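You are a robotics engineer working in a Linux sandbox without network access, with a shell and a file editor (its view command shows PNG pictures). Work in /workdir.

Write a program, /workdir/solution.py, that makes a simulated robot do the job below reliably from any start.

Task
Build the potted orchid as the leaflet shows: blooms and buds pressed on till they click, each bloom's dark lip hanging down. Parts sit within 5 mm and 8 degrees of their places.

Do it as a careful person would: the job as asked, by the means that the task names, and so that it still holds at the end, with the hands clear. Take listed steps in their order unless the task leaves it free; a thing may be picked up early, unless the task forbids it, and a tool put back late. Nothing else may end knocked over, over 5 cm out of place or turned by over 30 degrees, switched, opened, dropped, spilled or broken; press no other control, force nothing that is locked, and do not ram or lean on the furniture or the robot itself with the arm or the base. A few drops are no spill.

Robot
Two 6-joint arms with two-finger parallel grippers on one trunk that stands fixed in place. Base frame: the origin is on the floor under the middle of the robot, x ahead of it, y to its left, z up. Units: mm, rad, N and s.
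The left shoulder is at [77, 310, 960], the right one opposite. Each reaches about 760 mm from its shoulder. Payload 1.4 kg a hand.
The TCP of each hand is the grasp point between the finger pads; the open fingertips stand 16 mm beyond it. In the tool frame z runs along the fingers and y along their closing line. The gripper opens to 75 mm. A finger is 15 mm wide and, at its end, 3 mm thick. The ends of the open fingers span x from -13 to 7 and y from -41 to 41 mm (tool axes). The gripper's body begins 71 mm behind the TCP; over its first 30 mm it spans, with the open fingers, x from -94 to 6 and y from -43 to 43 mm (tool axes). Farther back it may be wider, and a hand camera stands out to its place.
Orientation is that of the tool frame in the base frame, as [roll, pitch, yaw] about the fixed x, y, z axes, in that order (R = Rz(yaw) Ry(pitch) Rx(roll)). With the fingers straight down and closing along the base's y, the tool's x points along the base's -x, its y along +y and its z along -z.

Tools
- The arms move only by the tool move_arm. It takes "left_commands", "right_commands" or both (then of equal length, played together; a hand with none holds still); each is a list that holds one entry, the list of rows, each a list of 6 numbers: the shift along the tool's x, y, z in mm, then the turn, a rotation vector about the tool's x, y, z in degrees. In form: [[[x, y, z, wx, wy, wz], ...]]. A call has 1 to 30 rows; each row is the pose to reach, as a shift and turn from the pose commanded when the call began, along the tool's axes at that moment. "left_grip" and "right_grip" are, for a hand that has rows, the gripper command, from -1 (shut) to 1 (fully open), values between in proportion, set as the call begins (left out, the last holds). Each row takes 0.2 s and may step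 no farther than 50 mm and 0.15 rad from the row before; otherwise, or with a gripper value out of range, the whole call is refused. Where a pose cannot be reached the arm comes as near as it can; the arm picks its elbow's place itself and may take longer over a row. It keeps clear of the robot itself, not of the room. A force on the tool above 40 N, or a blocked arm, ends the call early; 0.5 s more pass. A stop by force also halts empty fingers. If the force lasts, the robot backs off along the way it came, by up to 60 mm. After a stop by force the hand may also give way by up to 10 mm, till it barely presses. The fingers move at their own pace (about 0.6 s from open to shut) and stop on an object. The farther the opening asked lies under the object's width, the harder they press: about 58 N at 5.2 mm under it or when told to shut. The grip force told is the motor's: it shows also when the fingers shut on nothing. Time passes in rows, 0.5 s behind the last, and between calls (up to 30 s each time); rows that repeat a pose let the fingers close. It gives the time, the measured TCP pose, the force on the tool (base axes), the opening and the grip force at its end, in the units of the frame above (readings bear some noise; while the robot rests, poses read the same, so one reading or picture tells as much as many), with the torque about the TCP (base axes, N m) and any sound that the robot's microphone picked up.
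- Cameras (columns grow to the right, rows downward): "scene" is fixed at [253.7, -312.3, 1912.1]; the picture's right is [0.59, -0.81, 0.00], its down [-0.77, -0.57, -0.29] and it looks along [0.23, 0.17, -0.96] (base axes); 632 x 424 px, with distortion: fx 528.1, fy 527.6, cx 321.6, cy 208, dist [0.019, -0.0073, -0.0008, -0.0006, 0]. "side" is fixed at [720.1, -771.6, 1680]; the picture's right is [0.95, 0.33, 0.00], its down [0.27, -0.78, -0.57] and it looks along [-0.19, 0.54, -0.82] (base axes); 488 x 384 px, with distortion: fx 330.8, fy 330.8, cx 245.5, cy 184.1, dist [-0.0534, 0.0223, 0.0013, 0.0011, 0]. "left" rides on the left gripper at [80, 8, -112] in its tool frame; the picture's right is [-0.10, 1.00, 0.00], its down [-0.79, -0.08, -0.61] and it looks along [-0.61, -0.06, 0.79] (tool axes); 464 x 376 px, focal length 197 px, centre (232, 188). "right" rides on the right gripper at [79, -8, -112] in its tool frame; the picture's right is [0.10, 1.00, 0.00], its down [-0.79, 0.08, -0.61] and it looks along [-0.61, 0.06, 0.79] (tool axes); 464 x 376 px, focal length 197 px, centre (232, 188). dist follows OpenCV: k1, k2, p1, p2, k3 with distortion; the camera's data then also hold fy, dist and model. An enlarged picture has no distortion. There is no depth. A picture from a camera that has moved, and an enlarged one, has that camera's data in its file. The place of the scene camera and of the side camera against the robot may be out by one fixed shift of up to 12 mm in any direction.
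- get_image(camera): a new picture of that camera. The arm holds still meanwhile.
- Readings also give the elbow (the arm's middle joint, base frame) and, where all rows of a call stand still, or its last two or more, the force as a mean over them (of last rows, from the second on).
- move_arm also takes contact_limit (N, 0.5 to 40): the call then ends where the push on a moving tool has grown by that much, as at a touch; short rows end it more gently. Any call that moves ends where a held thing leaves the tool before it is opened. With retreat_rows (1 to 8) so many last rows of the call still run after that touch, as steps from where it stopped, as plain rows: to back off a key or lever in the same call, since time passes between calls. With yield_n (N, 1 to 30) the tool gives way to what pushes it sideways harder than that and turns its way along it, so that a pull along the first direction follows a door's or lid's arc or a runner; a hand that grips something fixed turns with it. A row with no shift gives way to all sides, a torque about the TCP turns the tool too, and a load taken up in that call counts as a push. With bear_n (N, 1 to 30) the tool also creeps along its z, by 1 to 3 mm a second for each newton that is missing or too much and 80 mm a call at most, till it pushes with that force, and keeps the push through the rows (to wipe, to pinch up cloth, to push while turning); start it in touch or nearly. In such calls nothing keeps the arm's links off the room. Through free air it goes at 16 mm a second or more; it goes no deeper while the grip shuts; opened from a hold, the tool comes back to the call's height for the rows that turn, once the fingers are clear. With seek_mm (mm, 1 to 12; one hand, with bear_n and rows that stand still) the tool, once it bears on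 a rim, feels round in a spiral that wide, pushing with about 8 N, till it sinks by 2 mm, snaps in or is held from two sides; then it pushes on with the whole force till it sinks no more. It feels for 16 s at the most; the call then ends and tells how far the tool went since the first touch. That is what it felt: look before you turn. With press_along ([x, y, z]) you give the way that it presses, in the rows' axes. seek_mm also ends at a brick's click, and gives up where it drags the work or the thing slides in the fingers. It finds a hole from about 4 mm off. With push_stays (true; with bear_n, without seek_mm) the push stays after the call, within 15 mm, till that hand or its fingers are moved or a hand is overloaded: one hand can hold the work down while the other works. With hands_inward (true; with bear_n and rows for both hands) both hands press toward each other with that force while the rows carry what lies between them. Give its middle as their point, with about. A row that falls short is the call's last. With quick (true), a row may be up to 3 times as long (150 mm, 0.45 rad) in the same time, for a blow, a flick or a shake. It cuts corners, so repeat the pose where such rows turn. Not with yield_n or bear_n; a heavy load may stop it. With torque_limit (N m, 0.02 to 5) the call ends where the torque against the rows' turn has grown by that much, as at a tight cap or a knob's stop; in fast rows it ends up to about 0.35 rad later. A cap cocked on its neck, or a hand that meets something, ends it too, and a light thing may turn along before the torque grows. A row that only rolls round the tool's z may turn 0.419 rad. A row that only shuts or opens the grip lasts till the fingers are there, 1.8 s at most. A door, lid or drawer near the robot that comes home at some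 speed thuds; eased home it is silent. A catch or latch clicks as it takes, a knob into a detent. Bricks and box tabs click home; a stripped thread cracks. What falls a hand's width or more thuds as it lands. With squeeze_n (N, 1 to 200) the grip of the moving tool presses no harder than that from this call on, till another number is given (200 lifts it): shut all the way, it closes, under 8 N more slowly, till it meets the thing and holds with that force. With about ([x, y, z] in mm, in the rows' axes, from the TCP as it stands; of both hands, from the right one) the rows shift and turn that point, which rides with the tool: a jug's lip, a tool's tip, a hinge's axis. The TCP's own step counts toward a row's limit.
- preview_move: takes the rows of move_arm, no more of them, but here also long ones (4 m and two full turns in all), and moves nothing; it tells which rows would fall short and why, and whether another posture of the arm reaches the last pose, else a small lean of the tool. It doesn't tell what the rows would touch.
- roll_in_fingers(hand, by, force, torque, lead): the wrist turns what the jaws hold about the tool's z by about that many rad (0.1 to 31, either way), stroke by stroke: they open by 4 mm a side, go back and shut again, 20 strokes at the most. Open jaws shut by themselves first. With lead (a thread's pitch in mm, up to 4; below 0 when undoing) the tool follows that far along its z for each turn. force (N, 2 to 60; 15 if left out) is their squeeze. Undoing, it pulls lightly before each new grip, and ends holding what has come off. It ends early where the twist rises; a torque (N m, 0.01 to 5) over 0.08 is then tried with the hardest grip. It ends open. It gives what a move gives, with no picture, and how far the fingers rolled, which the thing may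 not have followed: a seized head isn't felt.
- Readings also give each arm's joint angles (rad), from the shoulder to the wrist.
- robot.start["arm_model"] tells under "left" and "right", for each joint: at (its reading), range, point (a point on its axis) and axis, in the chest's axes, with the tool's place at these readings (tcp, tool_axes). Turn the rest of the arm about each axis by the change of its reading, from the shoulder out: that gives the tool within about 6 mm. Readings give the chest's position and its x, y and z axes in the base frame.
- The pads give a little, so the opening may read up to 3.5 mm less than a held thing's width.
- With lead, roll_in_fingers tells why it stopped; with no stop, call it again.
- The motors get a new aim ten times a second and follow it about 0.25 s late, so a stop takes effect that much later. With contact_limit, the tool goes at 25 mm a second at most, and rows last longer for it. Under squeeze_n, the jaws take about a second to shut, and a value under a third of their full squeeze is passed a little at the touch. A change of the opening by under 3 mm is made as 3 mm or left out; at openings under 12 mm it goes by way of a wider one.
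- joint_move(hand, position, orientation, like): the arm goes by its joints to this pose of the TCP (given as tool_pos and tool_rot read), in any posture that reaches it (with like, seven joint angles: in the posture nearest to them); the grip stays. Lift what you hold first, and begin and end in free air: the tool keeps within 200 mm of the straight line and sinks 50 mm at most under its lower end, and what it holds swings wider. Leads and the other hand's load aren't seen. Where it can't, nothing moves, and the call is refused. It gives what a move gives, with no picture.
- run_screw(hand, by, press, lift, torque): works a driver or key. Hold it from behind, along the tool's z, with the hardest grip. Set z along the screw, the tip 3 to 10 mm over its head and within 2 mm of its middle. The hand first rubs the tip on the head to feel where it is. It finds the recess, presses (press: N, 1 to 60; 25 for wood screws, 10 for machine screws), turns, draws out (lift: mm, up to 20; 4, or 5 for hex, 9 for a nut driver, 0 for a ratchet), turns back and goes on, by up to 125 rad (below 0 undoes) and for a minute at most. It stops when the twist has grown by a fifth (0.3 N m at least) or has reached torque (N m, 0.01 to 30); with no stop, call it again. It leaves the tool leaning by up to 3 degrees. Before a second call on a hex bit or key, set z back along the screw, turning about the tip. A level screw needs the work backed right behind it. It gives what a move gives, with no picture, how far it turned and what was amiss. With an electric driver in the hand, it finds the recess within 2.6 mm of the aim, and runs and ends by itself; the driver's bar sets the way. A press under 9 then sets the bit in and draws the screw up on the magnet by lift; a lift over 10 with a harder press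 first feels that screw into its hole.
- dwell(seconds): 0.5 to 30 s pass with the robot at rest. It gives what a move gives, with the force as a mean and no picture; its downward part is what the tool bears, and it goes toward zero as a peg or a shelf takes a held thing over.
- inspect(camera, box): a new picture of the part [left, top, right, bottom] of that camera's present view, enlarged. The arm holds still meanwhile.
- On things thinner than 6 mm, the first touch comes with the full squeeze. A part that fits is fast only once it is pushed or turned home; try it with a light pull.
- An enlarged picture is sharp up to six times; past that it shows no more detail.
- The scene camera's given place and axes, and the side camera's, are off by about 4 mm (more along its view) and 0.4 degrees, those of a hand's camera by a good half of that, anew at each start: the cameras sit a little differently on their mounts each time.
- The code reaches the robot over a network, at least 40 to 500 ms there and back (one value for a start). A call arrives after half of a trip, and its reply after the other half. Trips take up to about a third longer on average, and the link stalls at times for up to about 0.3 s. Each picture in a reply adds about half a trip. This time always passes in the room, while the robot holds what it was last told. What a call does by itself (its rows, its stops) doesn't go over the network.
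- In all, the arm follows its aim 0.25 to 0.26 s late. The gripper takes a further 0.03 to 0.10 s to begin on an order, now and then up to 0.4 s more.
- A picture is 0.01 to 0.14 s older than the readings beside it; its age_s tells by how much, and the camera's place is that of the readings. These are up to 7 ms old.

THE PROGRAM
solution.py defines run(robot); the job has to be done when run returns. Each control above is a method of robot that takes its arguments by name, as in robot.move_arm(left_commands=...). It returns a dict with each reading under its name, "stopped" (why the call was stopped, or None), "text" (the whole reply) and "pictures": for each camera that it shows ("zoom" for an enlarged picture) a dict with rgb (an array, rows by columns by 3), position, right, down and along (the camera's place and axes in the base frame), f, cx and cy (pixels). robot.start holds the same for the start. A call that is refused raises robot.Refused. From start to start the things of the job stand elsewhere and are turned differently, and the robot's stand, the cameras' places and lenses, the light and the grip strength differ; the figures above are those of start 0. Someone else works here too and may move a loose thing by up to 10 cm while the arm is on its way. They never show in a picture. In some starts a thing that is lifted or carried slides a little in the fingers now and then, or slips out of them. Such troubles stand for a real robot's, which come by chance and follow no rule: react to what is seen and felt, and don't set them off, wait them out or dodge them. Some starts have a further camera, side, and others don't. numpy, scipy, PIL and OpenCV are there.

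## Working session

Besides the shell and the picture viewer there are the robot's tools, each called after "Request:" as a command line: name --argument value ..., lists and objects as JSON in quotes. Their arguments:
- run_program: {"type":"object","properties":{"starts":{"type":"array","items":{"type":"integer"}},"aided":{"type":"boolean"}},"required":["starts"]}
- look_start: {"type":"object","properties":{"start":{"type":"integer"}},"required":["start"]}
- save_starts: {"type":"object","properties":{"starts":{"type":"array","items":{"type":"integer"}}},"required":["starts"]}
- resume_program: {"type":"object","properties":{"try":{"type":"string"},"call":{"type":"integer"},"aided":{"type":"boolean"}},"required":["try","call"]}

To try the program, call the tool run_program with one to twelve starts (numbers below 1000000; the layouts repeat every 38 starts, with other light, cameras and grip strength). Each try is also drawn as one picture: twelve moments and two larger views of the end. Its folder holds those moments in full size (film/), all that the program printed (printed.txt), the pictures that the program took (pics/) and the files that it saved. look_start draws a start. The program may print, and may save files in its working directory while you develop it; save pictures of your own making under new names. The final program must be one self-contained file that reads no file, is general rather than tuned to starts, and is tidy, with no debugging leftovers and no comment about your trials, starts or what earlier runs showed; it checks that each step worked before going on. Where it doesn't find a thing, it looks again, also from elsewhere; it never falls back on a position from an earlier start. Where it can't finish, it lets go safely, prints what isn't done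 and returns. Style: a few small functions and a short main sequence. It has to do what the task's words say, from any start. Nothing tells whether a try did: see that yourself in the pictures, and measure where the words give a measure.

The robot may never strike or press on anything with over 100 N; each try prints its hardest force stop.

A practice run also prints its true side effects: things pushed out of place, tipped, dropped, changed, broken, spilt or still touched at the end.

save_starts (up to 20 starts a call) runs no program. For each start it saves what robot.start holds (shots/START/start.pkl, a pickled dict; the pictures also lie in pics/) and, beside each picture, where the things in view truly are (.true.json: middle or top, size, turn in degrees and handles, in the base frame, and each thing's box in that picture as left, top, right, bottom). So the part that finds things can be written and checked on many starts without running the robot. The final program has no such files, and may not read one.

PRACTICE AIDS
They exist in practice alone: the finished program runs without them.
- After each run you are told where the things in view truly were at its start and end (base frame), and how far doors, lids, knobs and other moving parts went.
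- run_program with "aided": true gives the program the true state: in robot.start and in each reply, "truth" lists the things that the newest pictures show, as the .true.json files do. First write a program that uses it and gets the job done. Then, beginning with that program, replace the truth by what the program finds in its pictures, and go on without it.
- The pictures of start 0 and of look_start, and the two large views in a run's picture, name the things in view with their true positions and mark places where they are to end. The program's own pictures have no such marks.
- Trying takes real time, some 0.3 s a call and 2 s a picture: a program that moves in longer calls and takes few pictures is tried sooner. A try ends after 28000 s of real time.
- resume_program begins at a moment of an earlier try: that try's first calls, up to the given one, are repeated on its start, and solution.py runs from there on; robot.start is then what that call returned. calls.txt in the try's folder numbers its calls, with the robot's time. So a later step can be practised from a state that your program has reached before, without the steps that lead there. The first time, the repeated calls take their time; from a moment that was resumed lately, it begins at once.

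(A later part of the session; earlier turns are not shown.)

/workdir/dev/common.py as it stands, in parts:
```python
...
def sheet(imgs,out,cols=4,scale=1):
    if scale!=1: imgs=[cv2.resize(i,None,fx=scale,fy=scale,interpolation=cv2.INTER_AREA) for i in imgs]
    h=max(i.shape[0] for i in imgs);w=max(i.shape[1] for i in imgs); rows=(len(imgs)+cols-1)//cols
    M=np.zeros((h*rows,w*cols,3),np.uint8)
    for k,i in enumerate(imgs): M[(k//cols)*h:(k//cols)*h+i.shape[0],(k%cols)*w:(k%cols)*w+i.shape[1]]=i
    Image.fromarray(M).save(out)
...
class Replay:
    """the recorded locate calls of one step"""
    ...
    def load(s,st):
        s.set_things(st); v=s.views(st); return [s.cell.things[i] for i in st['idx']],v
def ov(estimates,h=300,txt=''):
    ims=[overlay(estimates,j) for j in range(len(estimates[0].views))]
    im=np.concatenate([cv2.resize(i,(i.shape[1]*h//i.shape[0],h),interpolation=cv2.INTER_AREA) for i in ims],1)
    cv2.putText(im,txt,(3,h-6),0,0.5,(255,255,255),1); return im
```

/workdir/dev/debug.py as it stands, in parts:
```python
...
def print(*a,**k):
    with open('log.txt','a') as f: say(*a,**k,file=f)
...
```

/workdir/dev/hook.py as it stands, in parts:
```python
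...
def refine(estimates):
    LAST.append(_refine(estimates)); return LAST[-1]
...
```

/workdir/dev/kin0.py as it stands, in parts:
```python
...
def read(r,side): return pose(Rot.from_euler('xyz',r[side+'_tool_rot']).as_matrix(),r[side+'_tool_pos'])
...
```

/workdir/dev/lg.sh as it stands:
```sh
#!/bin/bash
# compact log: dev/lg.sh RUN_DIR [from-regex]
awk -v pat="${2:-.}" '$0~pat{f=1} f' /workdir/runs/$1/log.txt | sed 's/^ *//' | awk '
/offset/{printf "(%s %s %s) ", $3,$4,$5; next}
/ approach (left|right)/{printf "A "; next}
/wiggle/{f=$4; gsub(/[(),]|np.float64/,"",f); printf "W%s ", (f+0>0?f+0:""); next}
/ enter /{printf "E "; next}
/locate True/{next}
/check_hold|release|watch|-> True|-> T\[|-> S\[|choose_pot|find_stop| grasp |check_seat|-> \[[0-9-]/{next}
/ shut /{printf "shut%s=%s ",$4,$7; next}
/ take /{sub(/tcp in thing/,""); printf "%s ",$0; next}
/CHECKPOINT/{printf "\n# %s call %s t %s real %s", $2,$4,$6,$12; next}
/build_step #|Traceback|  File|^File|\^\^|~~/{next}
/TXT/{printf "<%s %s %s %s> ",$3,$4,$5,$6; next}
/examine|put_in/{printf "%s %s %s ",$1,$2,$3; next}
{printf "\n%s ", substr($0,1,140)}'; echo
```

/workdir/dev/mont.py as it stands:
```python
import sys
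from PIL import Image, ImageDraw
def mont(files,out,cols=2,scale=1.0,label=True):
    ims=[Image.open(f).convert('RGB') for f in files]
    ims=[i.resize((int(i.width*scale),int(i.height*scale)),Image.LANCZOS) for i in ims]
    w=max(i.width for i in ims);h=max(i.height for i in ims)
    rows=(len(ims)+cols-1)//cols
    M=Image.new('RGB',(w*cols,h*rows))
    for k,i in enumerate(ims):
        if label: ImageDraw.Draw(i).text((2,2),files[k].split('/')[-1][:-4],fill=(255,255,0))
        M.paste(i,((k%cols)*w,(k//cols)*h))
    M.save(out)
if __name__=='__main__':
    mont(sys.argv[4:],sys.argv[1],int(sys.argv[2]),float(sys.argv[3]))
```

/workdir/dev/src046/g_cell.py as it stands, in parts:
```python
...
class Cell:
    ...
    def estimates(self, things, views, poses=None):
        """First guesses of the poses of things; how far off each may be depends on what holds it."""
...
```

```bash
cd /workdir; cat dev/src/h_plan.py
```

```text
# ---------------------------------------------------------------- where the parts belong

class Seat:
    """A part's pose in the part that takes it. It goes in by depth against that part's z; the hand may leave it short by slack."""

    def __init__(self, kind, base, T, depth, slack):
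        self.kind, self.base, self.T, self.depth, self.slack = kind, base, T, depth, slack
        self.variants = np.array([T @ turn(Z, roll) for roll in range(0, 360, 20 if kind == "bud" else 360)])

    def offset(self, thing, base):
        """How far a thing is out of this seat: across (mm), along (mm) and in angle (degrees)."""
        T = inv(base.T) @ thing.T
        miss = T[:3, 3] - self.T[:3, 3]
        return np.hypot(*miss[:2]), miss[2], angle(T[:3, 2], Z) if self.kind == "bud" else gap(T, self.T)[1]


def leaflet_steps():
    """The seats in the leaflet's order: long leaves, short leaves, then each spike with its blooms and its bud."""
    seats = [Seat(kind, "pot", turn(Z, heading) @ shift(out, 0, SOIL - LEAF_DEPTH), LEAF_DEPTH, 2)
             for kind, heading, out in (("long leaf", 90, 34), ("long leaf", -90, 34), ("short leaf", 0, 28), ("short leaf", 180, 28))]
    for spike, y in ("tall spike", 14), ("short spike", -14):
        seats.append(Seat(spike, "pot", frame(-X, -Y, (0, y, SOIL - SPIKE_DEPTH)), SPIKE_DEPTH, 2))
        seats += [Seat("bloom" if root else "bud", spike, shift(x, y, COLLAR), PEG_TIP - COLLAR, 4.2) for x, y, root in PEGS[spike]]
    return seats


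LEAF_DEPTH, SPIKE_DEPTH = 22.0, 35.0
SEATS = leaflet_steps()


def finished_plant(T):
    """The pot at T and all parts as they will sit in it."""
    parts = [Thing("pot", T)]
    for seat in SEATS:
        parts.append(Thing(seat.kind, seat.T, next(part for part in parts if part.kind == seat.base)))
    return parts


# ---------------------------------------------------------------- choosing grasps and places

BACK_OFF = 40.0  # mm from which the fingers come straight to a grasp
LIFT = 35.0 * Z
HOVER = 20.0  # mm short of its hole at which a part is first looked at
PINCH_ROOM = 18.0  # mm by which the fingers open wider than what they pinch
WEAK = 2.6  # the cost from which a grasp will do for carrying, but not for pushing a part home
DIRECT, RELAYED = "direct", "relayed"
DETOUR = 1.6  # the cost of laying a thing down on its way
AWKWARD = 5.0  # the cost from which two hands are too cramped to work at one peg
EDGE_ROOM = 60.0  # mm kept between the table's edge and a thing that is laid down
POT_ROOM = 14.0  # mm kept free beside the pot's way
SHOVE = 40.0  # mm by which the pot may push the rack ahead of it, on a table that stands far off


def grip_sites(kind):
    """Where the fingers can hold a thing: middle, closing direction, width, and how much less it is liked."""
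    if kind == "bloom":
        return [((0, 0, 13.5), (np.cos(a), np.sin(a), 0), 44.5, 0) for a in np.radians(range(0, 180, 10))]
    if kind == "bud":
        rolled = [(np.sin(a), np.cos(a), 0) for a in np.radians([0, 15, -15, 30, -30])]
        return ([((0, 0, z), y, width, cost + abs(y[0])) for y in rolled for z, width, cost in ((17, 15.4, 0), (7, 10, 0.3))]
                + [((0, 0, 13.5), Z, 27, WEAK + 1)])
    if "leaf" in kind:
        rib, normal, half = BLADES[kind]
        return ([((x, 0, z), Y, 14, -x / 8) for x in (0, -2, -3.5) for z in (33, 30, 27)] + [((0, 0, z), X, 5, 0.3) for z in (31, 28)]
                + [((-2, 0, 33), (-0.4 * roll, 1, roll), 14 + 11 * abs(roll), WEAK + abs(roll)) for roll in (0.25, -0.25, 0.45, -0.45)]
                + [(rib[i], Y + normal[i] * roll, 2 * half[i], WEAK + 5 * abs(roll)) for i, roll in ((5, 0), (6, 0), (7, 0), (6, 0.2), (6, -0.2))]
                + [(rib[i] + Y * side * (half[i] - 8), normal[i], 6, WEAK + i / 20) for i in (3, 5, 7) for side in (1, -1)])
    stem, sites = STEMS[kind], [((0, 39, 0), X, 10, 0.5)]
    for i in range(8, 130, 8):
        across = np.cross(unit(stem[i + 1] - stem[i - 1]), Z)
        sites += [(stem[i], across * np.cos(a) + Z * np.sin(a), 6, abs(i - 45) / 60 + abs(a)) for a in np.radians([0, 20, -20, 40, -40])]
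    return sites + [((x, y, 2), (np.cos(a), np.sin(a), 0), 9.5, np.hypot(x, y) / 150 if np.hypot(x, y) < 170 else WEAK)
                    for x, y, _ in PEGS[kind] for a in np.radians(range(0, 180, 15))]


def far_grasps(kind):
    """Tool poses, widths and costs that hold a bloom short of its middle, for one that lies at the end of an arm's reach."""
    return [(turn(Z, heading) @ shift(-short, 0, 13.5) @ turn(Y, 180 - tilt) @ shift(-1.5, 0, -11.5), 44.5 - short / 3, WEAK + short / 4)
            for heading in range(0, 360, 8) for tilt in (51, 54, 57) for short in (2, 6, 10) if kind == "bloom"]


def between_pads(points, spare=1.5):
    """The opening at which the fingers meet some points (tool frame), if they come a little off."""
    x, y, z = points.T
    low, high, inner = (np.interp(spare - z, -FINGER[:, 0], FINGER[:, i]) for i in (1, 2, 3))
    return 2 * (np.abs(y) - inner)[(z < FINGER[0, 0] + spare) & (x > low - spare) & (x < high + spare)].max(initial=0)


class Grasps:
    """Tool poses in a thing's frame that hold it, with the fingers' width, their opening before and after, and a cost."""

    def __init__(self, kind):
        rows = [(frame(y, X if abs(y[0]) < 0.9 else Z, c) @ turn(Z, a) @ turn(X, flip) @ shift(-1.5, 0, -depth), w, cost + (depth - 7) / 15)
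                for c, y, w, cost in grip_sites(kind) for a in range(0, 360, 6) for flip in (90, -90) for depth in (11.5, 7, 9.5)[:2 + (kind == "bud")]]
        T, width, cost = (np.array(v) for v in zip(*rows, *far_grasps(kind)))
        tree, keep = cKDTree(MODELS[kind].skin(1.2)), np.flatnonzero((np.abs(T[:, 2, 2]) > 0.45) | (kind not in STEMS))
        for back, wider, least in (0, 1, -0.6), (0, 15, 2.5), (12, 15, 2.5), (25, 15, 2.5):
            parts = np.array_split(keep, len(keep) // 1000 + 1)
            keep = np.concatenate([k[gap_to(tree, carry(T[k] @ shift(z=-back), hand_balls(width[k] + wider)), 3).min(1) > least] for k in parts])
        if "leaf" in kind:
            on_blade = np.array([between_pads(apply(inv(T[k]), tree.data)) - width[k] if cost[k] < WEAK else 0 for k in keep])
            cost[keep] += np.maximum(on_blade - 0.8, 0) / 2.5
            keep = keep[on_blade < 3.5]
        self.T, self.width, self.cost = T[keep], width[keep], cost[keep]
        self.opening, self.release = self.width + 15, np.maximum(self.width + 9, 14)
        if kind == "bloom":
            self.cost += np.arccos(-self.T[:, 2, 2].clip(-1, 1))
        if kind == "bud":
            self.cost += np.maximum(-self.T[:, 2, 2] - 0.5, 0)

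    def likeness(self, k):
        """For each grasp, how like one of them it is (0 to 1)."""
        return np.maximum(1 - np.linalg.norm((self.T - self.T[k]) * [1, 1, 1, 0.04], axis=(1, 2)), 0)


grasps_of = functools.lru_cache(None)(Grasps)


class Station:
    """Poses, any of which will do, at which a hand takes or leaves a thing; the way out from there, and the obstacles.

    pinches tells for each arm how its partner could pinch the thing home meanwhile: costs and the room that the partner takes.
    """

    def __init__(self, poses, away, space, firm=False, pinches=None):
        self.poses, self.away, self.space, self.firm, self.pinches = np.reshape(poses, (-1, 4, 4)), away, space, firm, pinches
        self.known = {}

    def crowding(self, arm, poses, openings):
        """For tool poses there: a cost for lack of room, infinite where the hand can't come and go."""
        keys = [(arm, T.tobytes(), opening) for T, opening in zip(poses, openings)]
        new = [i for i, key in enumerate(keys) if key not in self.known]
        if new:
            self.known.update(zip([keys[i] for i in new], self.measure(arm, poses[new], openings[new])))
        return np.array([self.known[key] for key in keys])

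    def measure(self, arm, poses, openings):
        cost = self.partnering(arm, poses, openings) if self.pinches else np.zeros(len(poses))
        left = np.flatnonzero(np.isfinite(cost))
        for out, back, least in (0, 0, -2.6), (0, BACK_OFF, 4), (1, 0, 2), (0, 4, 0), (0, 18, 1.5), (0.5, 0, 1):
            if len(left) and (self.away.any() or not out):
                room = self.space.room(arm, shift(*out * self.away) @ poses[left] @ shift(z=-back), openings[left], enough=least + 4)
                cost[left] += np.where(room > least, (least + 4 - room) / 8, np.inf)
                left = left[room > least]
        for pivot in (-12, -7, 7, 12) if self.firm and len(left) else ():
            room = self.space.room(arm, poses[left] @ pivoted(Y, pivot), openings[left], enough=0)
            cost[left] += np.clip(-1 - room, 0, 4) * 20 / pivot ** 2
        return cost + self.firm * np.maximum(TABLE + 110 - (poses @ arm.mount)[:, 2, 3], 0) / 60

    def partnering(self, arm, poses, openings):
        balls, cost = arm.balls(arm.kin.inverse(poses)[0], openings - 10), np.full(len(poses), np.inf)
        for effort, partner in self.pinches[arm]:
            left = np.flatnonzero(cost > effort / 3)
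            left = left[partner.clearance(balls[left, :2 * len(FINGER_BALLS):3], 2, False) > 1.5]
            room = partner.clearance(balls[left], 6, False)
            cost[left] = np.minimum(cost[left], np.where(room > 1.5, effort / 3 + (6 - room) / 8, np.inf))
        return cost


def swept(cell, arm, P, opening):
    """An arm that comes straight to a tool pose, as an obstacle."""
    qs = arm.joints(P @ np.array([shift(z=-back) for back in (0, BACK_OFF / 2, BACK_OFF)]))
    return Space(cell.table, [], np.concatenate(arm.balls(qs, opening)), berth=0)


def seat_station(cell, seat, plant):
    """Where a hand leaves a part in its seat, on a plant built so far; on a peg, if it can be, with room for the other hand to pinch."""
    base, short, space, pinches = next(part for part in plant if part.kind == seat.base), seat.slack / 2, Space(cell.table, plant), {}
    if seat.base != "pot":
        poses, cost = clear_pinches(cell.table, seat.kind, base.T @ seat.T, plant)
        for arm in cell.arms:
            costs = rank_pinches(arm, seat.kind, poses, cost, space, 100)
            pinches[cell.other(arm)] = [(costs[k], swept(cell, arm, poses[k], pinch_opening(seat.kind))) for k in some_of(costs / 2, 20, cell.rng)]
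    for partners in pinches, None:
        station = Station(base.T @ shift(z=short) @ seat.variants, base.T[:3, 2] * (seat.depth - short + HOVER), space, True, partners)
        if not partners or easiest(cell.arms, seat.kind, goal=station) < AWKWARD:
            return station


def strain(arm, poses):
    """For tool poses: a cost for being near the end of the arm's reach, infinite beyond, or near where it had a setback."""
    qs, margin = arm.kin.inverse(poses)
    cost = 6 * np.maximum(0.3 - margin, 0) + sum(1.5 * np.maximum(1 - travel(qs, q) / 300, 0) for q in arm.setbacks)
    return np.where(margin > 0.05, cost, np.inf).reshape(poses.shape[:-2])


def rank(arm, cost, stops, wanted=1):
    """Costs of options that each take the hand to some stops (station, tool poses, openings), the cheapest few at least."""
    cost = cost + sum(strain(arm, poses) for _, poses, _ in stops)
    order, total = np.argsort(cost, kind="stable")[:np.isfinite(cost).sum()], np.full(len(cost), np.inf)
    for i in range(0, len(order), 100):
        part = order[i:i + 100]
        if (total < cost[part[0]] + 0.4).sum() >= wanted:
            break
        total[part] = cost[part]
        for station, poses, openings in stops:
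            part = part[np.isfinite(total[part])]
            total[part] += station.crowding(arm, poses[part], np.broadcast_to(openings, len(cost))[part])
    return total


def rank_grasps(arm, kind, start=None, goal=None, wanted=1):
    """For each grasp, the cost of taking a thing at one station and of leaving it at another; either may be left out."""
    grasps, n = grasps_of(kind), len(goal.poses) if goal else 1
    k = np.tile(np.arange(len(grasps.T)), n)
    stops = [(goal, (goal.poses[:, None] @ grasps.T).reshape(-1, 4, 4), grasps.release[k])] if goal else []
    stops += [(start, start.poses @ grasps.T[k], grasps.opening[k])] if start else []
    cost = np.where((grasps.cost >= WEAK) & bool(goal and goal.firm), np.inf, grasps.cost)
    cost += sum(0.8 * grasps.likeness(i) for tried, i in arm.tried if tried == kind)
    return rank(arm, cost[k], stops, wanted).reshape(n, -1).min(0)


def cheapest(arms, costs):
    """Cost, arm and number of the best option, given a function that tells an arm's costs."""
    options = [(np.r_[costs(arm), np.inf], arm) for arm in arms]
    return min(((cost.min(), arm, cost.argmin()) for cost, arm in options), key=lambda option: option[0])


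def easiest(arms, kind, start=None, goal=None):
    return min(rank_grasps(arm, kind, start, goal).min() for arm in arms)


def some_of(costs, n, rng):
    """The numbers of up to n finite costs, mostly of the cheapest."""
    return np.argsort(costs + rng.exponential(0.7, len(costs)))[:min(n, np.isfinite(costs).sum())]


def beside_hand(cell, kind, local, width, costs):
    """The costs of grasps, with more for coming near a hand that holds the thing at local, and then opens and draws back."""
    grasps, k, total = grasps_of(kind), some_of(costs, 250, cell.rng), np.full(len(costs), np.inf)
    giver = carry(np.array([shift(z=-back) for back in (0, 0, 15, 30)]), hand_balls(width + np.array([0, 15, 15, 15])))
    space = Space(cell.table, [], giver.reshape(-1, 4), berth=0)
    total[k] = costs[k] + 1 + (local @ grasps.T[k])[:, 2, 2]
    for back in 0, 20, 40:
        k = k[np.isfinite(total[k])]
        room = space.clearance(carry(local @ grasps.T[k] @ shift(z=-back), hand_balls(grasps.opening[k])), 12, False)
        total[k] += np.where(room > 3, (12 - room) / 12, np.inf)
    return total


def rank_relays(cell, arm, kind, start, goal):
    """For some grasps, the cost of taking a thing at one station and of handing it over for the other hand to leave at another."""
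    grasps, first = grasps_of(kind), rank_grasps(arm, kind, start, wanted=400)
    second, total = rank_grasps(cell.other(arm), kind, goal=goal, wanted=100), np.full(len(first), np.inf)
    for k in some_of(first / 3, 30, cell.rng):
        total[k] = first[k] / 2 + beside_hand(cell, kind, inv(grasps.T[k]), grasps.width[k], second).min()
    return total


def best_grasp(cell, thing, goal, arms=None, relayed=False):
    start, ranking = Station(thing.T, LIFT * thing.loose, cell.space(without=[thing])), functools.partial(rank_relays, cell) if relayed else rank_grasps
    return cheapest(arms or cell.arms, lambda arm: ranking(arm, thing.kind, start, goal))


def find_meeting(cell, giver, goal):
    """A tool pose in mid-air at which the other hand can take over what a hand holds, and its grasp, which suits a goal."""
    thing, taker, space, grasps = giver.held, cell.other(giver), cell.space(), grasps_of(giver.held.kind)
    costs = beside_hand(cell, thing.kind, thing.local, giver.width, rank_grasps(taker, thing.kind, goal=goal, wanted=300))
    ks, poses = some_of(2 * costs, 25, cell.rng), np.tile(np.eye(4), (12000, 1, 1))
    poses[:, :3, :3] = Rotation.random(len(poses), cell.rng).as_matrix()
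    poses[:, :3, 3] = cell.rng.uniform((cell.table[0, 0] + 80, -300, TABLE + 80), (600, 300, TABLE + 400), (len(poses), 3))
    poses = poses[np.isfinite(strain(giver, poses))]
    cost = costs[ks] + (strain(giver, poses) + poses[:, 2, 3] / 300)[:, None] + strain(taker, poses[:, None] @ thing.local @ grasps.T[ks])
    best = np.argsort(cost.min(1, initial=np.inf))[:400]
    for i in best[space.room(giver, poses[best], giver.width, giver.load, 25) >= 25]:
        if np.isfinite(cost[i]).any():
            k, backs = ks[cost[i].argmin()], np.array([shift(z=-back) for back in (0, 40, 80)])
            coming, giving = poses[i] @ thing.local @ grasps.T[k] @ backs, Space(cell.table, [], giver.balls(giver.joints(poses[i]))[0], berth=0)
            if min(space.room(giver, poses[i] @ backs, giver.width).min(), space.room(taker, coming, grasps.opening[k]).min(),
                   4 * giving.room(taker, coming, grasps.opening[k]).min()) > 11:
                return poses[i], k
    raise Trouble(f"the hands can't pass a {thing.kind} on")


def resting_places(cell, thing, up, shunned=np.zeros((0, 3))):
    """Poses in which a thing could be laid down that way up, clear of all else and of some shunned points; not on a board's edge."""
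    flat = ("leaflet", "pad") if thing.kind in STEMS else ("leaflet", "pad", "board")
    tree = cKDTree(np.concatenate([t.skin for t in cell.things if t is not thing and t.kind not in flat] + [shunned])[:, :2])
    paper = cKDTree(cell.all("leaflet")[0].skin)
    rng, low, high = cell.rng, cell.table[0] + EDGE_ROOM, (700, cell.table[1, 1] - EDGE_ROOM)
    poses = np.array([shift(*rng.uniform(low, high), 0) @ level(up, rng.uniform(0, 360)) @ shift(*-thing.model.middle) for _ in range(8000)])
    points = apply(poses, thing.model.skin(9))
    points[..., 2] += TABLE - points[..., 2].min()
    free, feet = inside(cell.table, points).min(1) > EDGE_ROOM, points[:, points[0, :, 2] < TABLE + 10]
    if thing.kind not in STEMS:
        free &= (ground(cell.things, feet, 7) == ground(cell.things, feet, -7)).all(1)
    free[free] = tree.query(points[free][..., :2], distance_upper_bound=20)[0].min(1) > 18
    free[free] = paper.query(points[free], distance_upper_bound=50)[0].min(1) > 45
    return np.array([settle(thing.kind, T, cell.things) for T in poses[free][:2500]]).reshape(-1, 4, 4)


def handiness(places, kind, costs, rng):
    """For resting poses of one tilt: how well some arms get there with the grasps that have a finite cost for them (0: not at all)."""
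    grasps, total = grasps_of(kind), np.zeros(len(places))
    for arm in costs if len(places) else ():
        which = np.flatnonzero(np.isfinite(costs[arm]))
        balls = carry(places[0] @ grasps.T[which], hand_balls(grasps.opening[which]))
        which = which[(balls[..., 2] - balls[..., 3]).min(1, initial=FAR) > apply(places[0], MODELS[kind].vertices)[:, 2].min() - 2]
        if len(which):
            which = which[some_of(costs[arm][which], 70, rng)]
            total += np.exp(-costs[arm][which] - 2 * strain(arm, places[:, None] @ grasps.T[which])).sum(1)
    return total


def find_stopover(cell, thing, goal, shunned=np.zeros((0, 3)), future=()):
    """A station to lay a thing down at, and the cost of going on to a goal by way of it. future: parts to come.

    If there is none to go on from, it is one where the thing is easy to take: for an arm that suits the goal or, if that arm
    is no use where it lies now, for the other one, which can hand it over; or else for any.
    """
    kind, now, later = thing.kind, cell.space(without=[thing]), cell.space(without=[thing], more=future)
    start, places = Station(thing.T, LIFT, now), {}
    onward, anyhow = {arm: rank_grasps(arm, kind, goal=goal, wanted=300) for arm in cell.arms}, dict.fromkeys(cell.arms, grasps_of(kind).cost)
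    suited = [arm for arm in cell.arms if np.isfinite(onward[arm]).any()]
    relayed = kind not in FLOWERS and not future and any(easiest([arm], kind, start) < np.inf for arm in suited)
    nearer = {cell.other(arm) if relayed else arm: anyhow[arm] for arm in suited}
    for aim, takers in (goal, onward), (None, nearer), (None, anyhow):
        for up in dict.fromkeys([tuple(LAID[kind]), tuple(min(RESTS[kind], key=lambda up: angle(up, thing.T[2, :3])))]):
            if up not in places:
                poses = resting_places(cell, thing, up, np.concatenate([shunned] + [part.skin for part in future]))
                places[up] = poses, handiness(poses, kind, {arm: rank_grasps(arm, kind, start, wanted=300) for arm in cell.arms}, cell.rng)
            poses, there = places[up]
            score, options = np.minimum(there, 0.3) * np.sqrt(handiness(poses, kind, takers, cell.rng)), []
            for T in poses[some_of(np.where(score > 0, -4 * np.log(score + 1e-30), np.inf), 30, cell.rng)]:
                if len(options) < 4:
                    stopover = Station(T, LIFT, now)
                    cost = easiest(takers, kind, Station(T, LIFT, later), aim) + easiest(cell.arms, kind, start, stopover) / 2
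                    options += [(cost + max(1 - inside(cell.table, T[:3, 3]) / 130, 0), stopover)] if cost < np.inf else []
            if options:
                cost, stopover = min(options, key=lambda option: option[0])
                return cost if aim else 20.0 if takers is nearer else 40.0, stopover
    return np.inf, None


def choose_way(cell, things, goal, detour):
    """One of some things, rather a left one, and its way to a goal: direct, relayed by the other hand, or over a stopover."""
    def best():
        return min(options, key=lambda option: option[0] - option[1].middle[1] / 300)

    kind, options = things[0].kind, [(best_grasp(cell, thing, goal)[0], thing, DIRECT) for thing in things]
    fair = easiest(cell.arms, kind, goal=goal) + detour + 0.5
    if best()[0] > fair:
        options += [(best_grasp(cell, thing, goal, relayed=True)[0], thing, RELAYED) for thing in things if kind not in FLOWERS]
    for thing in sorted(things, key=lambda thing: best_grasp(cell, thing, None)[0] - thing.middle[1] / 300)[:3] if best()[0] > fair else ():
        cost, stopover = find_stopover(cell, thing, goal)
        options.insert(0, (cost + detour, thing, stopover))
        if best()[0] < fair + 2:
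            break
    if best()[0] >= 20:
        options += [(best_grasp(cell, thing, goal, relayed=True)[0], thing, RELAYED) for thing in things if kind in FLOWERS]
    return best()[1:]


def hook_poses(cell, thing):
    """Poses of a leaf with its tang just behind a thing and its blade over it, pointing about toward the nearer arm."""
    over = frame(Z, cell.nearer(thing.middle).kin.points[0] - thing.middle, (*thing.middle[:2], thing.skin[:, 2].min() + 4))
    return np.array([over @ turn(Z, aside) @ shift(-thing.model.radius - 6) for aside in (0, 15, -15, 30, -30)])


def longest_stroke(cell, arm, hooks):
    """The ends of the longest way that a held leaf can be drawn along its blade, from one of some poses."""
    strokes, space = hooks[:, None] @ np.array([shift(x) for x in range(0, 81, 10)]), cell.space()
    lengths = [np.r_[space.room(arm, stroke @ inv(arm.held.local), arm.width) > 2, False].argmin() for stroke in strokes]
    if max(lengths) < 3:
        raise Trouble("there is no room to rake")
    return strokes[np.argmax(lengths), [0, max(lengths) - 1]]


def find_spare_place(cell, arm):
    """A resting pose for what a hand holds, however it holds it; failing that, any pose on the table that the hand gets to."""
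    thing, space, options = arm.held, cell.space(), []
    anyhow = [-(turn(Y, -tilt) @ thing.local)[2, :3] for tilt in (10, 30)]
    for up, unsteady in [(up, 0) for up in RESTS[thing.kind]] + [(up, 20) for up in anyhow]:
        places = resting_places(cell, thing, up)
        poses = shift(z=LIFT[2]) @ places @ inv(thing.local)
        room = space.room(arm, poses, arm.width + 20, enough=LIFT[2])
        cost = strain(arm, poses) - room / 8 + angle(up, LAID[thing.kind]) / 30 + np.maximum(places[:, 0, 3] - 550, 0) / 100
        cost += unsteady - np.minimum(inside(cell.table, places[:, :3, 3]), 120) / 60
        options += [(c, T) for c, T in zip(cost[room > 5], places[room > 5])]
    if not options:
        raise Trouble(f"there is no room to lay down a {thing.kind}")
    return min(options, key=lambda option: option[0])[1]


@functools.lru_cache(None)
def pinch_poses(kind):
    """Tool poses, in the frame of a bloom or bud on its peg, with a finger before it and one behind the peg; their costs and span."""
    top = MODELS[kind].vertices[:, 2].max() + 2
    rows = [(shift(z=top / 2 - 3.5) @ turn(Z, heading) @ turn(X, 90 + tilt) @ turn(Z, roll) @ shift(z=tilt / 20 - 11) @ turn(Z, flip) @ shift(-1.5),
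             tilt / 12 + abs(roll) / 10) for heading in range(0, 360, 5) for tilt in (0, 7, 14) for roll in (0, -7, 7) for flip in (0, 180)]
    return *(np.array(v) for v in zip(*rows)), top + 7


def pinch_opening(kind):
    return pinch_poses(kind)[2] + PINCH_ROOM


def clear_pinches(table, kind, T, rest):
    """The pinches of a part seated at T that keep the hand off the rest of the plant, and their costs."""
    poses, cost, span = pinch_poses(kind)
    poses, space = T @ poses, Space(table, rest)
    keep = np.flatnonzero(poses[:, 2, 2] < 0.2)
    for wider, back, least in (3, 0, -1), (PINCH_ROOM, 0, 1.5), (PINCH_ROOM, 16, 1.5), (PINCH_ROOM, 32, 2):
        keep = keep[space.clearance(carry(poses[keep] @ shift(z=-back), hand_balls(span + wider)), 3, False) > least] if len(keep) else keep
    return poses[keep], cost[keep]


def rank_pinches(arm, kind, poses, cost, space, wanted=1):
    return rank(arm, cost, [(Station(poses, 0 * Z, space), poses, pinch_opening(kind))], wanted)


def pot_path(start, end):
    """Poses on the pot's way to its place; the last stretch goes straight toward the robot."""
    before = shift(np.clip(start[0, 3] - end[0, 3], 0, 25)) @ end
    legs = [(A, B, int(max(np.array(gap(A, B)) / (5, 3))) + 1) for A, B in ((start, before), (before, end))]
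    return np.array([between(A, B, (i + 1) / n) for A, B, n in legs for i in range(n)])


def pot_track(start, end):
    """Points that the pot's sides sweep over on its way."""
    sides = [apply(turn(Z, a), box([50.5], np.linspace(-50.5, 50.5, 15), [0])) for a in range(0, 360, 90)]
    return apply(pot_path(start, end), np.concatenate(sides)).reshape(-1, 3)


def in_track(thing, track):
    return cKDTree(track[:, :2]).query(apply(thing.T, thing.model.skin(5))[:, :2], distance_upper_bound=POT_ROOM)[0].min() < POT_ROOM


def clear_grasps(table, kind, T, rest):
    """The firm grasps of a part seated at T that keep the hand off the rest of the plant, and their costs."""
    grasps, space = grasps_of(kind), Space(table, rest)
    room = [space.clearance(carry(T @ grasps.T @ shift(z=-back), hand_balls(grasps.release)), 5, False) for back in (0, BACK_OFF)]
    keep = (np.min(room, 0) > 1) & (grasps.cost < WEAK)
    return T @ grasps.T[keep], grasps.cost[keep]


def unpaired(cell, T):
    """For the pot at T, a cost for the outermost pegs, at which one hand has to hold the bud while the other pinches it."""
    plant, cost = finished_plant(T), 0
    for i, seat in enumerate(SEATS):
        if seat.kind == "bud":
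            station = seat_station(cell, seat, plant[:i + 1])
            cost += np.interp(easiest(cell.arms, "bud", goal=station), (1, AWKWARD), (0, 0.1)) if station.pinches else 0.15
    return cost


def choose_pot_place(cell):
    """Where the pot can be dragged to so that the arms reach every leaf and pinch every peg, with few things in the way."""
    plant, fixtures = finished_plant(shift(z=TABLE)), [t for t in cell.things if t.kind in FIXTURES]
    needs = [(clear_pinches if part.kind in FLOWERS else clear_grasps)(cell.table, part.kind, part.T, plant[:i])
             for i, part in enumerate(plant) if i and part.kind not in STEMS]
    near = [t for t in cell.things if t.loose and np.linalg.norm(t.middle - cell.pot.middle) < 400 + t.model.radius]
    shoved = [Thing(t.kind, shift(-SHOVE * (t.kind == "rack")) @ t.T) for t in fixtures]

    def blocked(start, end, by=fixtures):
        return (ground(by, pot_track(start, end), 5) > TABLE).any()

    def margin(arm, poses):
        return np.minimum(arm.kin.inverse(poses)[1], arm.kin.inverse(poses @ shift(z=-BACK_OFF))[1] + 0.03)

    def merit(T):
        if blocked(cell.pot.T, T, shoved):
            return -9
        y, off_centre, track = T[1, 3], abs(T[1, 0] - np.sin(np.arctan2(T[1, 3], T[0, 3]))), pot_track(cell.pot.T, T)
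        reach = min(max((margin(arm, shift(4, 0, -TABLE) @ T @ turn(Z, off) @ poses) - 0.03 * cost).max() for arm in cell.arms)
                    for poses, cost in needs for off in (-2.5, 2.5))
        effort = sum(0.02 + 0.04 * (t.kind in STEMS) for t in near if in_track(t, track)) + abs(y - cell.pot.T[1, 3]) / 8e3 + off_centre / 4
        effort += 0.12 * blocked(cell.pot.T, T) + np.interp(y, (-75, -30, 0), (0, 0.05, 0.15))
        return np.interp(reach, (-1, 0.1, 0.18), (-4, 0.1, 0.18)) - effort

    places, checked = [], []
    for y, yaw in itertools.product(range(-185, 126, 10), range(-20, 6, 5)):
        row = (shift(x, y, TABLE) @ turn(Z, yaw) for x in max(cell.table[0, 0] + 172, 430) + np.arange(0, 80, 4))
        for T in itertools.islice((T for T in row if not blocked(T, T)), 1):
            places += [shift(x) @ T for x in (-SHOVE, 0, 20, 40) if x >= 0 or T[0, 3] > 500]
    for value, T in sorted(((merit(T), T) for T in places), key=lambda option: -option[0]):
        if len(checked) > 11 or any(best > value - 0.01 for best, _ in checked):
            break
        if not any(np.less(gap(T, U), (15, 3)).all() for _, U in checked):
            checked.append((value - unpaired(cell, T), T))
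    return max(checked, key=lambda option: option[0])[1]
```

```bash
cd /workdir; cat dev/f39.py dev/f36.py dev/ed.py; grep -n "def settle" -A12 dev/src/*.py; grep -n "def ground" -A14 dev/src/*.py; cat dev/states.py
```

```text
exec(open('/workdir/dev/common.py').read())
for run in sys.argv[1:]:
    r=Replay(run,-1); cell=r.cell; out=[]
    for st in r.states:
        if 'examine' not in st['stack']: continue
        (thing,),views=r.load(st); thing.T=st['after'][0]
        e,=refine(cell.estimates([thing],views)); out.append((e.worst,e.share,st['n'],thing.kind))
    print(run,len(out),['%.2f %.2f %d %s'%o for o in sorted(out)[:4]])
"""why no pinch: f36 RUN SEAT CALL"""
exec(open('/workdir/dev/common.py').read())
exec(os.environ.get("X",""))
for spec in sys.argv[1:]:
    run,k,call=spec.split(':'); k=int(k); call=int(call)
    r=Replay(run,k); st=[s for s in r.states if s['n']<=call][-1]; r.set_things(st); r.set_arms(st['arms']); cell=r.cell
    seat=SEATS[k]; spike=cell.one(seat.base); thing=cell.things[st['idx'][-1]]
    print('==',spec,'place',cell.place[:2,3].round(),'%.1f'%np.degrees(np.arctan2(cell.place[1,0],cell.place[0,0])),'pot',cell.pot.T[:2,3].round(),'%.1f'%np.degrees(np.arctan2(cell.pot.T[1,0],cell.pot.T[0,0])),'peg',(spike.T@seat.T)[:3,3].round(),spike.T[:3,2])
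    poses,cost=clear_pinches(cell.table,seat.kind,spike.T@seat.T,[t for t in cell.plant if t is not thing])
    holder=thing.parent if isinstance(thing.parent,Arm) else None
    for arm in cell.arms:
        if arm is holder: print(' holder',arm.side,'z in seat',(inv(spike.T@seat.T)@arm.T)[:3,2],'y',(inv(spike.T@seat.T)@arm.T)[:3,1]); continue
        qs,m=arm.kin.inverse(poses); m=np.minimum(m,arm.kin.inverse(poses@shift(z=-BACK_OFF))[1]); i=m.argmax()
        print(' ',arm.side,len(poses),'reach',(m>0.05).sum(),'best %.3f'%m[i],qs[i],'cost %.1f'%cost[i])
        ok=m>0.05
        if ok.any():
            for name,space in [('alone',cell.space())]+([('paired',cell.space(balls=holder.balls(holder.q)[0],berth=0))] if holder else []):
                room=np.array([space.room(arm,poses[ok]@shift(z=-b),pinch_opening(seat.kind))-l for b,l in ((0,-2.6),(4,0),(18,1.5),(40,4))])
                j=room.min(0).argmax(); print('    ',name,(room.min(0)>0).sum(),room[:,j])
print(cell.arms[0].kin.range.T)
"""sub(file, old, new): exact unique replacement in dev/src"""
import glob
def sub(f,old,new):
    p=glob.glob('/workdir/dev/src/%s_*.py'%f)[0] if len(f)==1 else f
    s=open(p).read(); assert s.count(old)==1,(p,s.count(old),old[:60]); open(p,'w').write(s.replace(old,new))
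def redef(f,name,new):
    """replace a top-level def/class, or a method (name with 4 leading blanks)"""
    import re
    p=glob.glob('/workdir/dev/src/%s_*.py'%f)[0]; s=open(p).read(); ind=name[:len(name)-len(name.lstrip())]
    m=re.search(r'^%s(def|class) %s\b.*?(?=^\n*%s|\Z)'%(ind,name.strip(),r'\n(?=\S)' if not ind else r'\n(?= {0,4}\S)'),s,re.S|re.M); assert m,name
    if new: s=s[:m.start()]+new.strip('\n')+'\n'+s[m.end():]
    else: s=s[:m.start()]+s[m.end():].lstrip('\n')
    open(p,'w').write(s)
dev/src/d_find.py:70:def settle(kind, T, things):
dev/src/d_find.py-71-    """The pose lowered or raised until the thing rests on what is under it."""
dev/src/d_find.py-72-    points = apply(T, MODELS[kind].vertices)
dev/src/d_find.py-73-    if kind == "pot" or kind in FIXTURES:
dev/src/d_find.py-74-        return shift(z=TABLE - T[2, 3]) @ T
dev/src/d_find.py-75-    if "leaf" in kind and T[2, 2] > 0.975 and T[0, 0] > 0.9 and ground(things, T[None, :3, 3])[0] > TABLE + 14:
dev/src/d_find.py-76-        return shift(z=TABLE + 3 - T[2, 3]) @ T
dev/src/d_find.py-77-    if "leaf" in kind:
dev/src/d_find.py-78-        points = points[points[:, 2] < points[:, 2].min() + 4]
dev/src/d_find.py-79-        return shift(z=ground(things, points).min() - points[:, 2].min()) @ T
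dev/src/d_find.py-80-    if "spike" in kind:
dev/src/d_find.py-81-        return shift(z=ground(things, points).max() - points[:, 2].min()) @ T
dev/src/d_find.py-82-    return shift(z=ground(things, T[None, :3, 3])[0] - points[:, 2].min()) @ T
dev/src/d_find.py:59:def ground(things, points, margin=0.0):
dev/src/d_find.py-60-    """The height of the table, or of what lies flat on it, under points."""
dev/src/d_find.py-61-    height = np.full(points.shape[:-1], TABLE)
dev/src/d_find.py-62-    for thing in things:
dev/src/d_find.py-63-        if thing.kind in FIXTURES:
dev/src/d_find.py-64-            size, local = thing.model.vertices.max(0), apply(inv(thing.T), points)
dev/src/d_find.py-65-            over = (np.abs(local[..., 0]) < size[0] + margin) & (np.abs(local[..., 1]) < size[1] + margin)
dev/src/d_find.py-66-            height[over] = np.maximum(height[over], TABLE + size[2])
dev/src/d_find.py-67-    return height
dev/src/d_find.py-68-
dev/src/d_find.py-69-
dev/src/d_find.py-70-def settle(kind, T, things):
dev/src/d_find.py-71-    """The pose lowered or raised until the thing rests on what is under it."""
dev/src/d_find.py-72-    points = apply(T, MODELS[kind].vertices)
dev/src/d_find.py-73-    if kind == "pot" or kind in FIXTURES:

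# ---- record the inputs of every locate for offline tests
import sys
STATES=[]
_photo=Cell.photo
def _ph(s,arm,point,radius,marks=()):
    v=_photo(s,arm,point,radius,marks); v.call=R[0].n; v.side=arm and arm.side; v.qs=[(a.read.copy(),a.way.copy(),a.width) for a in s.arms]; return v
Cell.photo=_ph
def record(cell,things,views):
    up=lambda t: t.parent.side if isinstance(t.parent,Arm) else cell.things.index(t.parent) if t.parent in cell.things else None
    f=sys._getframe(); names=[]; seat=None
    while f:
        names.append(f.f_code.co_name); seat=seat or (f.f_locals.get('seat') if isinstance(f.f_locals.get('seat'),Seat) else None); f=f.f_back
    STATES.append(dict(n=R[0].n,things=[(t.kind,t.local.copy(),up(t),t.clicked) for t in cell.things],idx=[cell.things.index(t) for t in things],
        views=[(v.call,v.side,v.doubt.copy(),v.qs) for v in views],arms=[(a.read.copy(),a.way.copy(),a.width) for a in cell.arms],seat=seat and SEATS.index(seat),
        seated={SEATS.index(s):cell.things.index(t) for s,t in cell.seated.items()},stack=[n for n in names if n not in('g','locate','record','look','guarded','attempt','run')]))
    return STATES[-1]
```

```bash
cd /workdir; export OMP_NUM_THREADS=1 OPENBLAS_NUM_THREADS=1; dev/lg.sh 047_start65 | awk -F'[][|]' '$2>=660 && $2<=760' | cut -c1-200 | head -50; sed -n '/^class Replay/,/^def /p' dev/common.py | head -60
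```

```text
[666|1611] pinch #10 bloom bloom@[ 518  118 1013] 0 A E <heard: snap  > shut34=26.6 
[677|1640] -> [left] cpu 0.4 (0.2 2.1 0.8deg) 
# c_build_step11 call 681 t 1646 real 1787[681|1646] examine right A E shut25=0.0 
[694|1687] TROUBLE the fingers missed a bud 
[694|1687] free_hands 
[696|1699] search 
[705|1699] move_aside bud@[347 509 747] S[ 397. -130.  753.] [705|1699] examine left A E shut25=14.4 [716|1741] take left bud  [10.5  2.6 16.9] z [-0.94 -0.25  0.21] y [ 0.26 -0.97  0.  ] tilt 26 
[716|1741] lift left 
[718|1743] lay_down left T[ 397. -130.  753.] E [724|1764] examine right A E shut25=14.4 [736|1796] take right bud  [ 9.6 -0.3 23.9] z [-0.56 -0.16 -0.81] y [-0.27  0.96 -0.  ] tilt 46 
[736|1796] lift right [740|1809] put_in right (2.4 25.1 2.0deg) A (1.4 10.2 0.9deg) W (0.8 8.5 3.0deg) W (0.3 3.4 1.6deg) 
[754|1836] pinch #11 bud bud@[520 159 986] 0 A E <heard: snap  > shut34=33.0 
class Replay:
    """the recorded locate calls of one step"""
    def __init__(s,run,k):
        s.run=run; s.cell=restore(f'/workdir/runs/{run}/c_build_step{max(k,0):02d}.pkl'); s.pics=run_pics(run)
        p=f'/workdir/runs/{run}/states{k:02d}.pkl'
        s.states=pickle.load(open(p,'rb')) if os.path.exists(p) else [x for x in pickle.load(open(f'/workdir/runs/{run}/states.pkl','rb')) if k<0 or x['seat']==k]
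        s.cell.robot=s; s.cell.missed=[]
        for a in s.cell.arms: a.__dict__.update({k:v for k,v in dict(drift=np.eye(4)).items() if k not in a.__dict__})
    def inspect(s,camera,box): return dict(pictures=dict(zoom=loadpic(s.pics[s.call])))
    def set_things(s,st):
        c=s.cell; c.things=[Thing(k,T.copy()) for k,T,_,_ in st['things']]
        for a in c.arms: a.held=None
        for t,(k,T,up,cl) in zip(c.things,st['things']):
            t.clicked=cl
            if isinstance(up,str): t.parent=c.arms[SIDES.index(up)]; t.parent.held=t
            elif up is not None: t.parent=c.things[up]
        c.seated={SEATS[a]:c.things[b] for a,b in st['seated'].items()}
    def set_arms(s,qs):
        for a,(read,way,width) in zip(s.cell.arms,qs): a.read,a.way,a.width=read,way,width
    def views(s,st):
        out=[]
        for call,side,doubt,qs in st['views']:
            s.set_arms(qs); s.call=call; arm=s.cell.arms[SIDES.index(side)]
            v=s.cell.photo(arm,arm.T[:3,3],50); v.doubt=doubt.copy(); out.append(v)
        s.set_arms(st['arms']); return out
    def load(s,st):
        s.set_things(st); v=s.views(st); return [s.cell.things[i] for i in st['idx']],v
def ov(estimates,h=300,txt=''):
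```

```bash
cd /workdir; export OMP_NUM_THREADS=1 OPENBLAS_NUM_THREADS=1; cat > dev/f40.py <<'E'
exec(open('/workdir/dev/common.py').read())
r=Replay('047_start65',-1); cell=r.cell
for st in r.states:
    if 'examine' in st['stack'] and 680<st['n']<695:
        (thing,),views=r.load(st); b=thing.middle; thing.T=st['after'][0]
        e,=refine(cell.estimates([thing],views)); print(st['n'],st['ok'],e.worst,e.share,b,thing.middle)
        sheet([ov([e],300,'')],'/tmp/m.png',1)
E
python dev/f40.py; grep -n "^ *\[68[0-9]|" runs/047_start65/log.txt | cut -c1-200
```

```text
686 True 0.9577464788732394 0.9323308270676691 [ 425.   -481.49  747.2 ] [ 422.31 -480.    753.74]
541: [680|1646] check_seat [right] #10 bloom
542:  [681|1646] locate True tall spike 0.78 [-1.3 -0.6  0.6  0.5  1.3 -0.3] bloom 0.92 [0.2 0.3 7.8 0.1 1.4 0.4]
543:  [681|1646]    offset 0.2 2.1 0.8deg [ 0.1  0.1  2.1 -0.4  0.2  0.7]
544:  [681|1646] -> [2.1,0.8] cpu 0.1
546:[681|1646] build_step #11 bud
547: [681|1646] examine right bud@[ 425 -481  747] T[ 426. -470.  756.]
548:  [686|1671] locate True bud 0.47 [ 4.3 -2.7  2.4  0.5  8.1 -0.3]
549: [686|1671] grasp right bud@[ 422 -480  754] 210
550:  [689|1678] approach right  miss [-0.4  0.1  1.1] 0.3deg F [0.8, 1.0, 4.1]
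```

View /tmp/m.png

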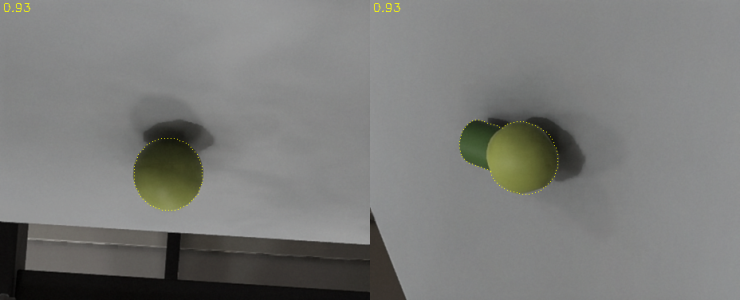

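```bash
cd /workdir; ls runs/047_start65/ | grep f068; cp runs/047_start65/f0686.* /tmp/ ; sed -n 546,562p runs/047_start65/log.txt | cut -c1-200; python dev/mont.py /tmp/m.png 1 1 runs/047_start65/f0686.*
```

```text
f0681.jpg
f0686.jpg
[681|1646] build_step #11 bud
 [681|1646] examine right bud@[ 425 -481  747] T[ 426. -470.  756.]
  [686|1671] locate True bud 0.47 [ 4.3 -2.7  2.4  0.5  8.1 -0.3]
 [686|1671] grasp right bud@[ 422 -480  754] 210
  [689|1678] approach right  miss [-0.4  0.1  1.1] 0.3deg F [0.8, 1.0, 4.1]
  [690|1680] enter right  miss [ 0.4 -0.2  0.1] 0.3deg F [1.1, 1.3, 3.4]
  [692|1683] shut right 25 N width 0.0
  [694|1687] TROUBLE the fingers missed a bud
build_step: the fingers missed a bud
[694|1687] free_hands
[696|1699] search
[705|1699] build_step #11 bud
 [705|1699] find_stopover bud@[347 509 747] S[529. 156. 985.]
  [705|1699] -> [6.2,S[ 397. -130.  753.]] cpu 2.8
 [705|1699] move_aside bud@[347 509 747] S[ 397. -130.  753.]
  [705|1699] examine left bud@[347 509 747] T[349. 511. 759.]
   [709|1727] locate True bud 0.92 [-0.5 -4.7 12.2  4.3  1.4 -1.2]
```

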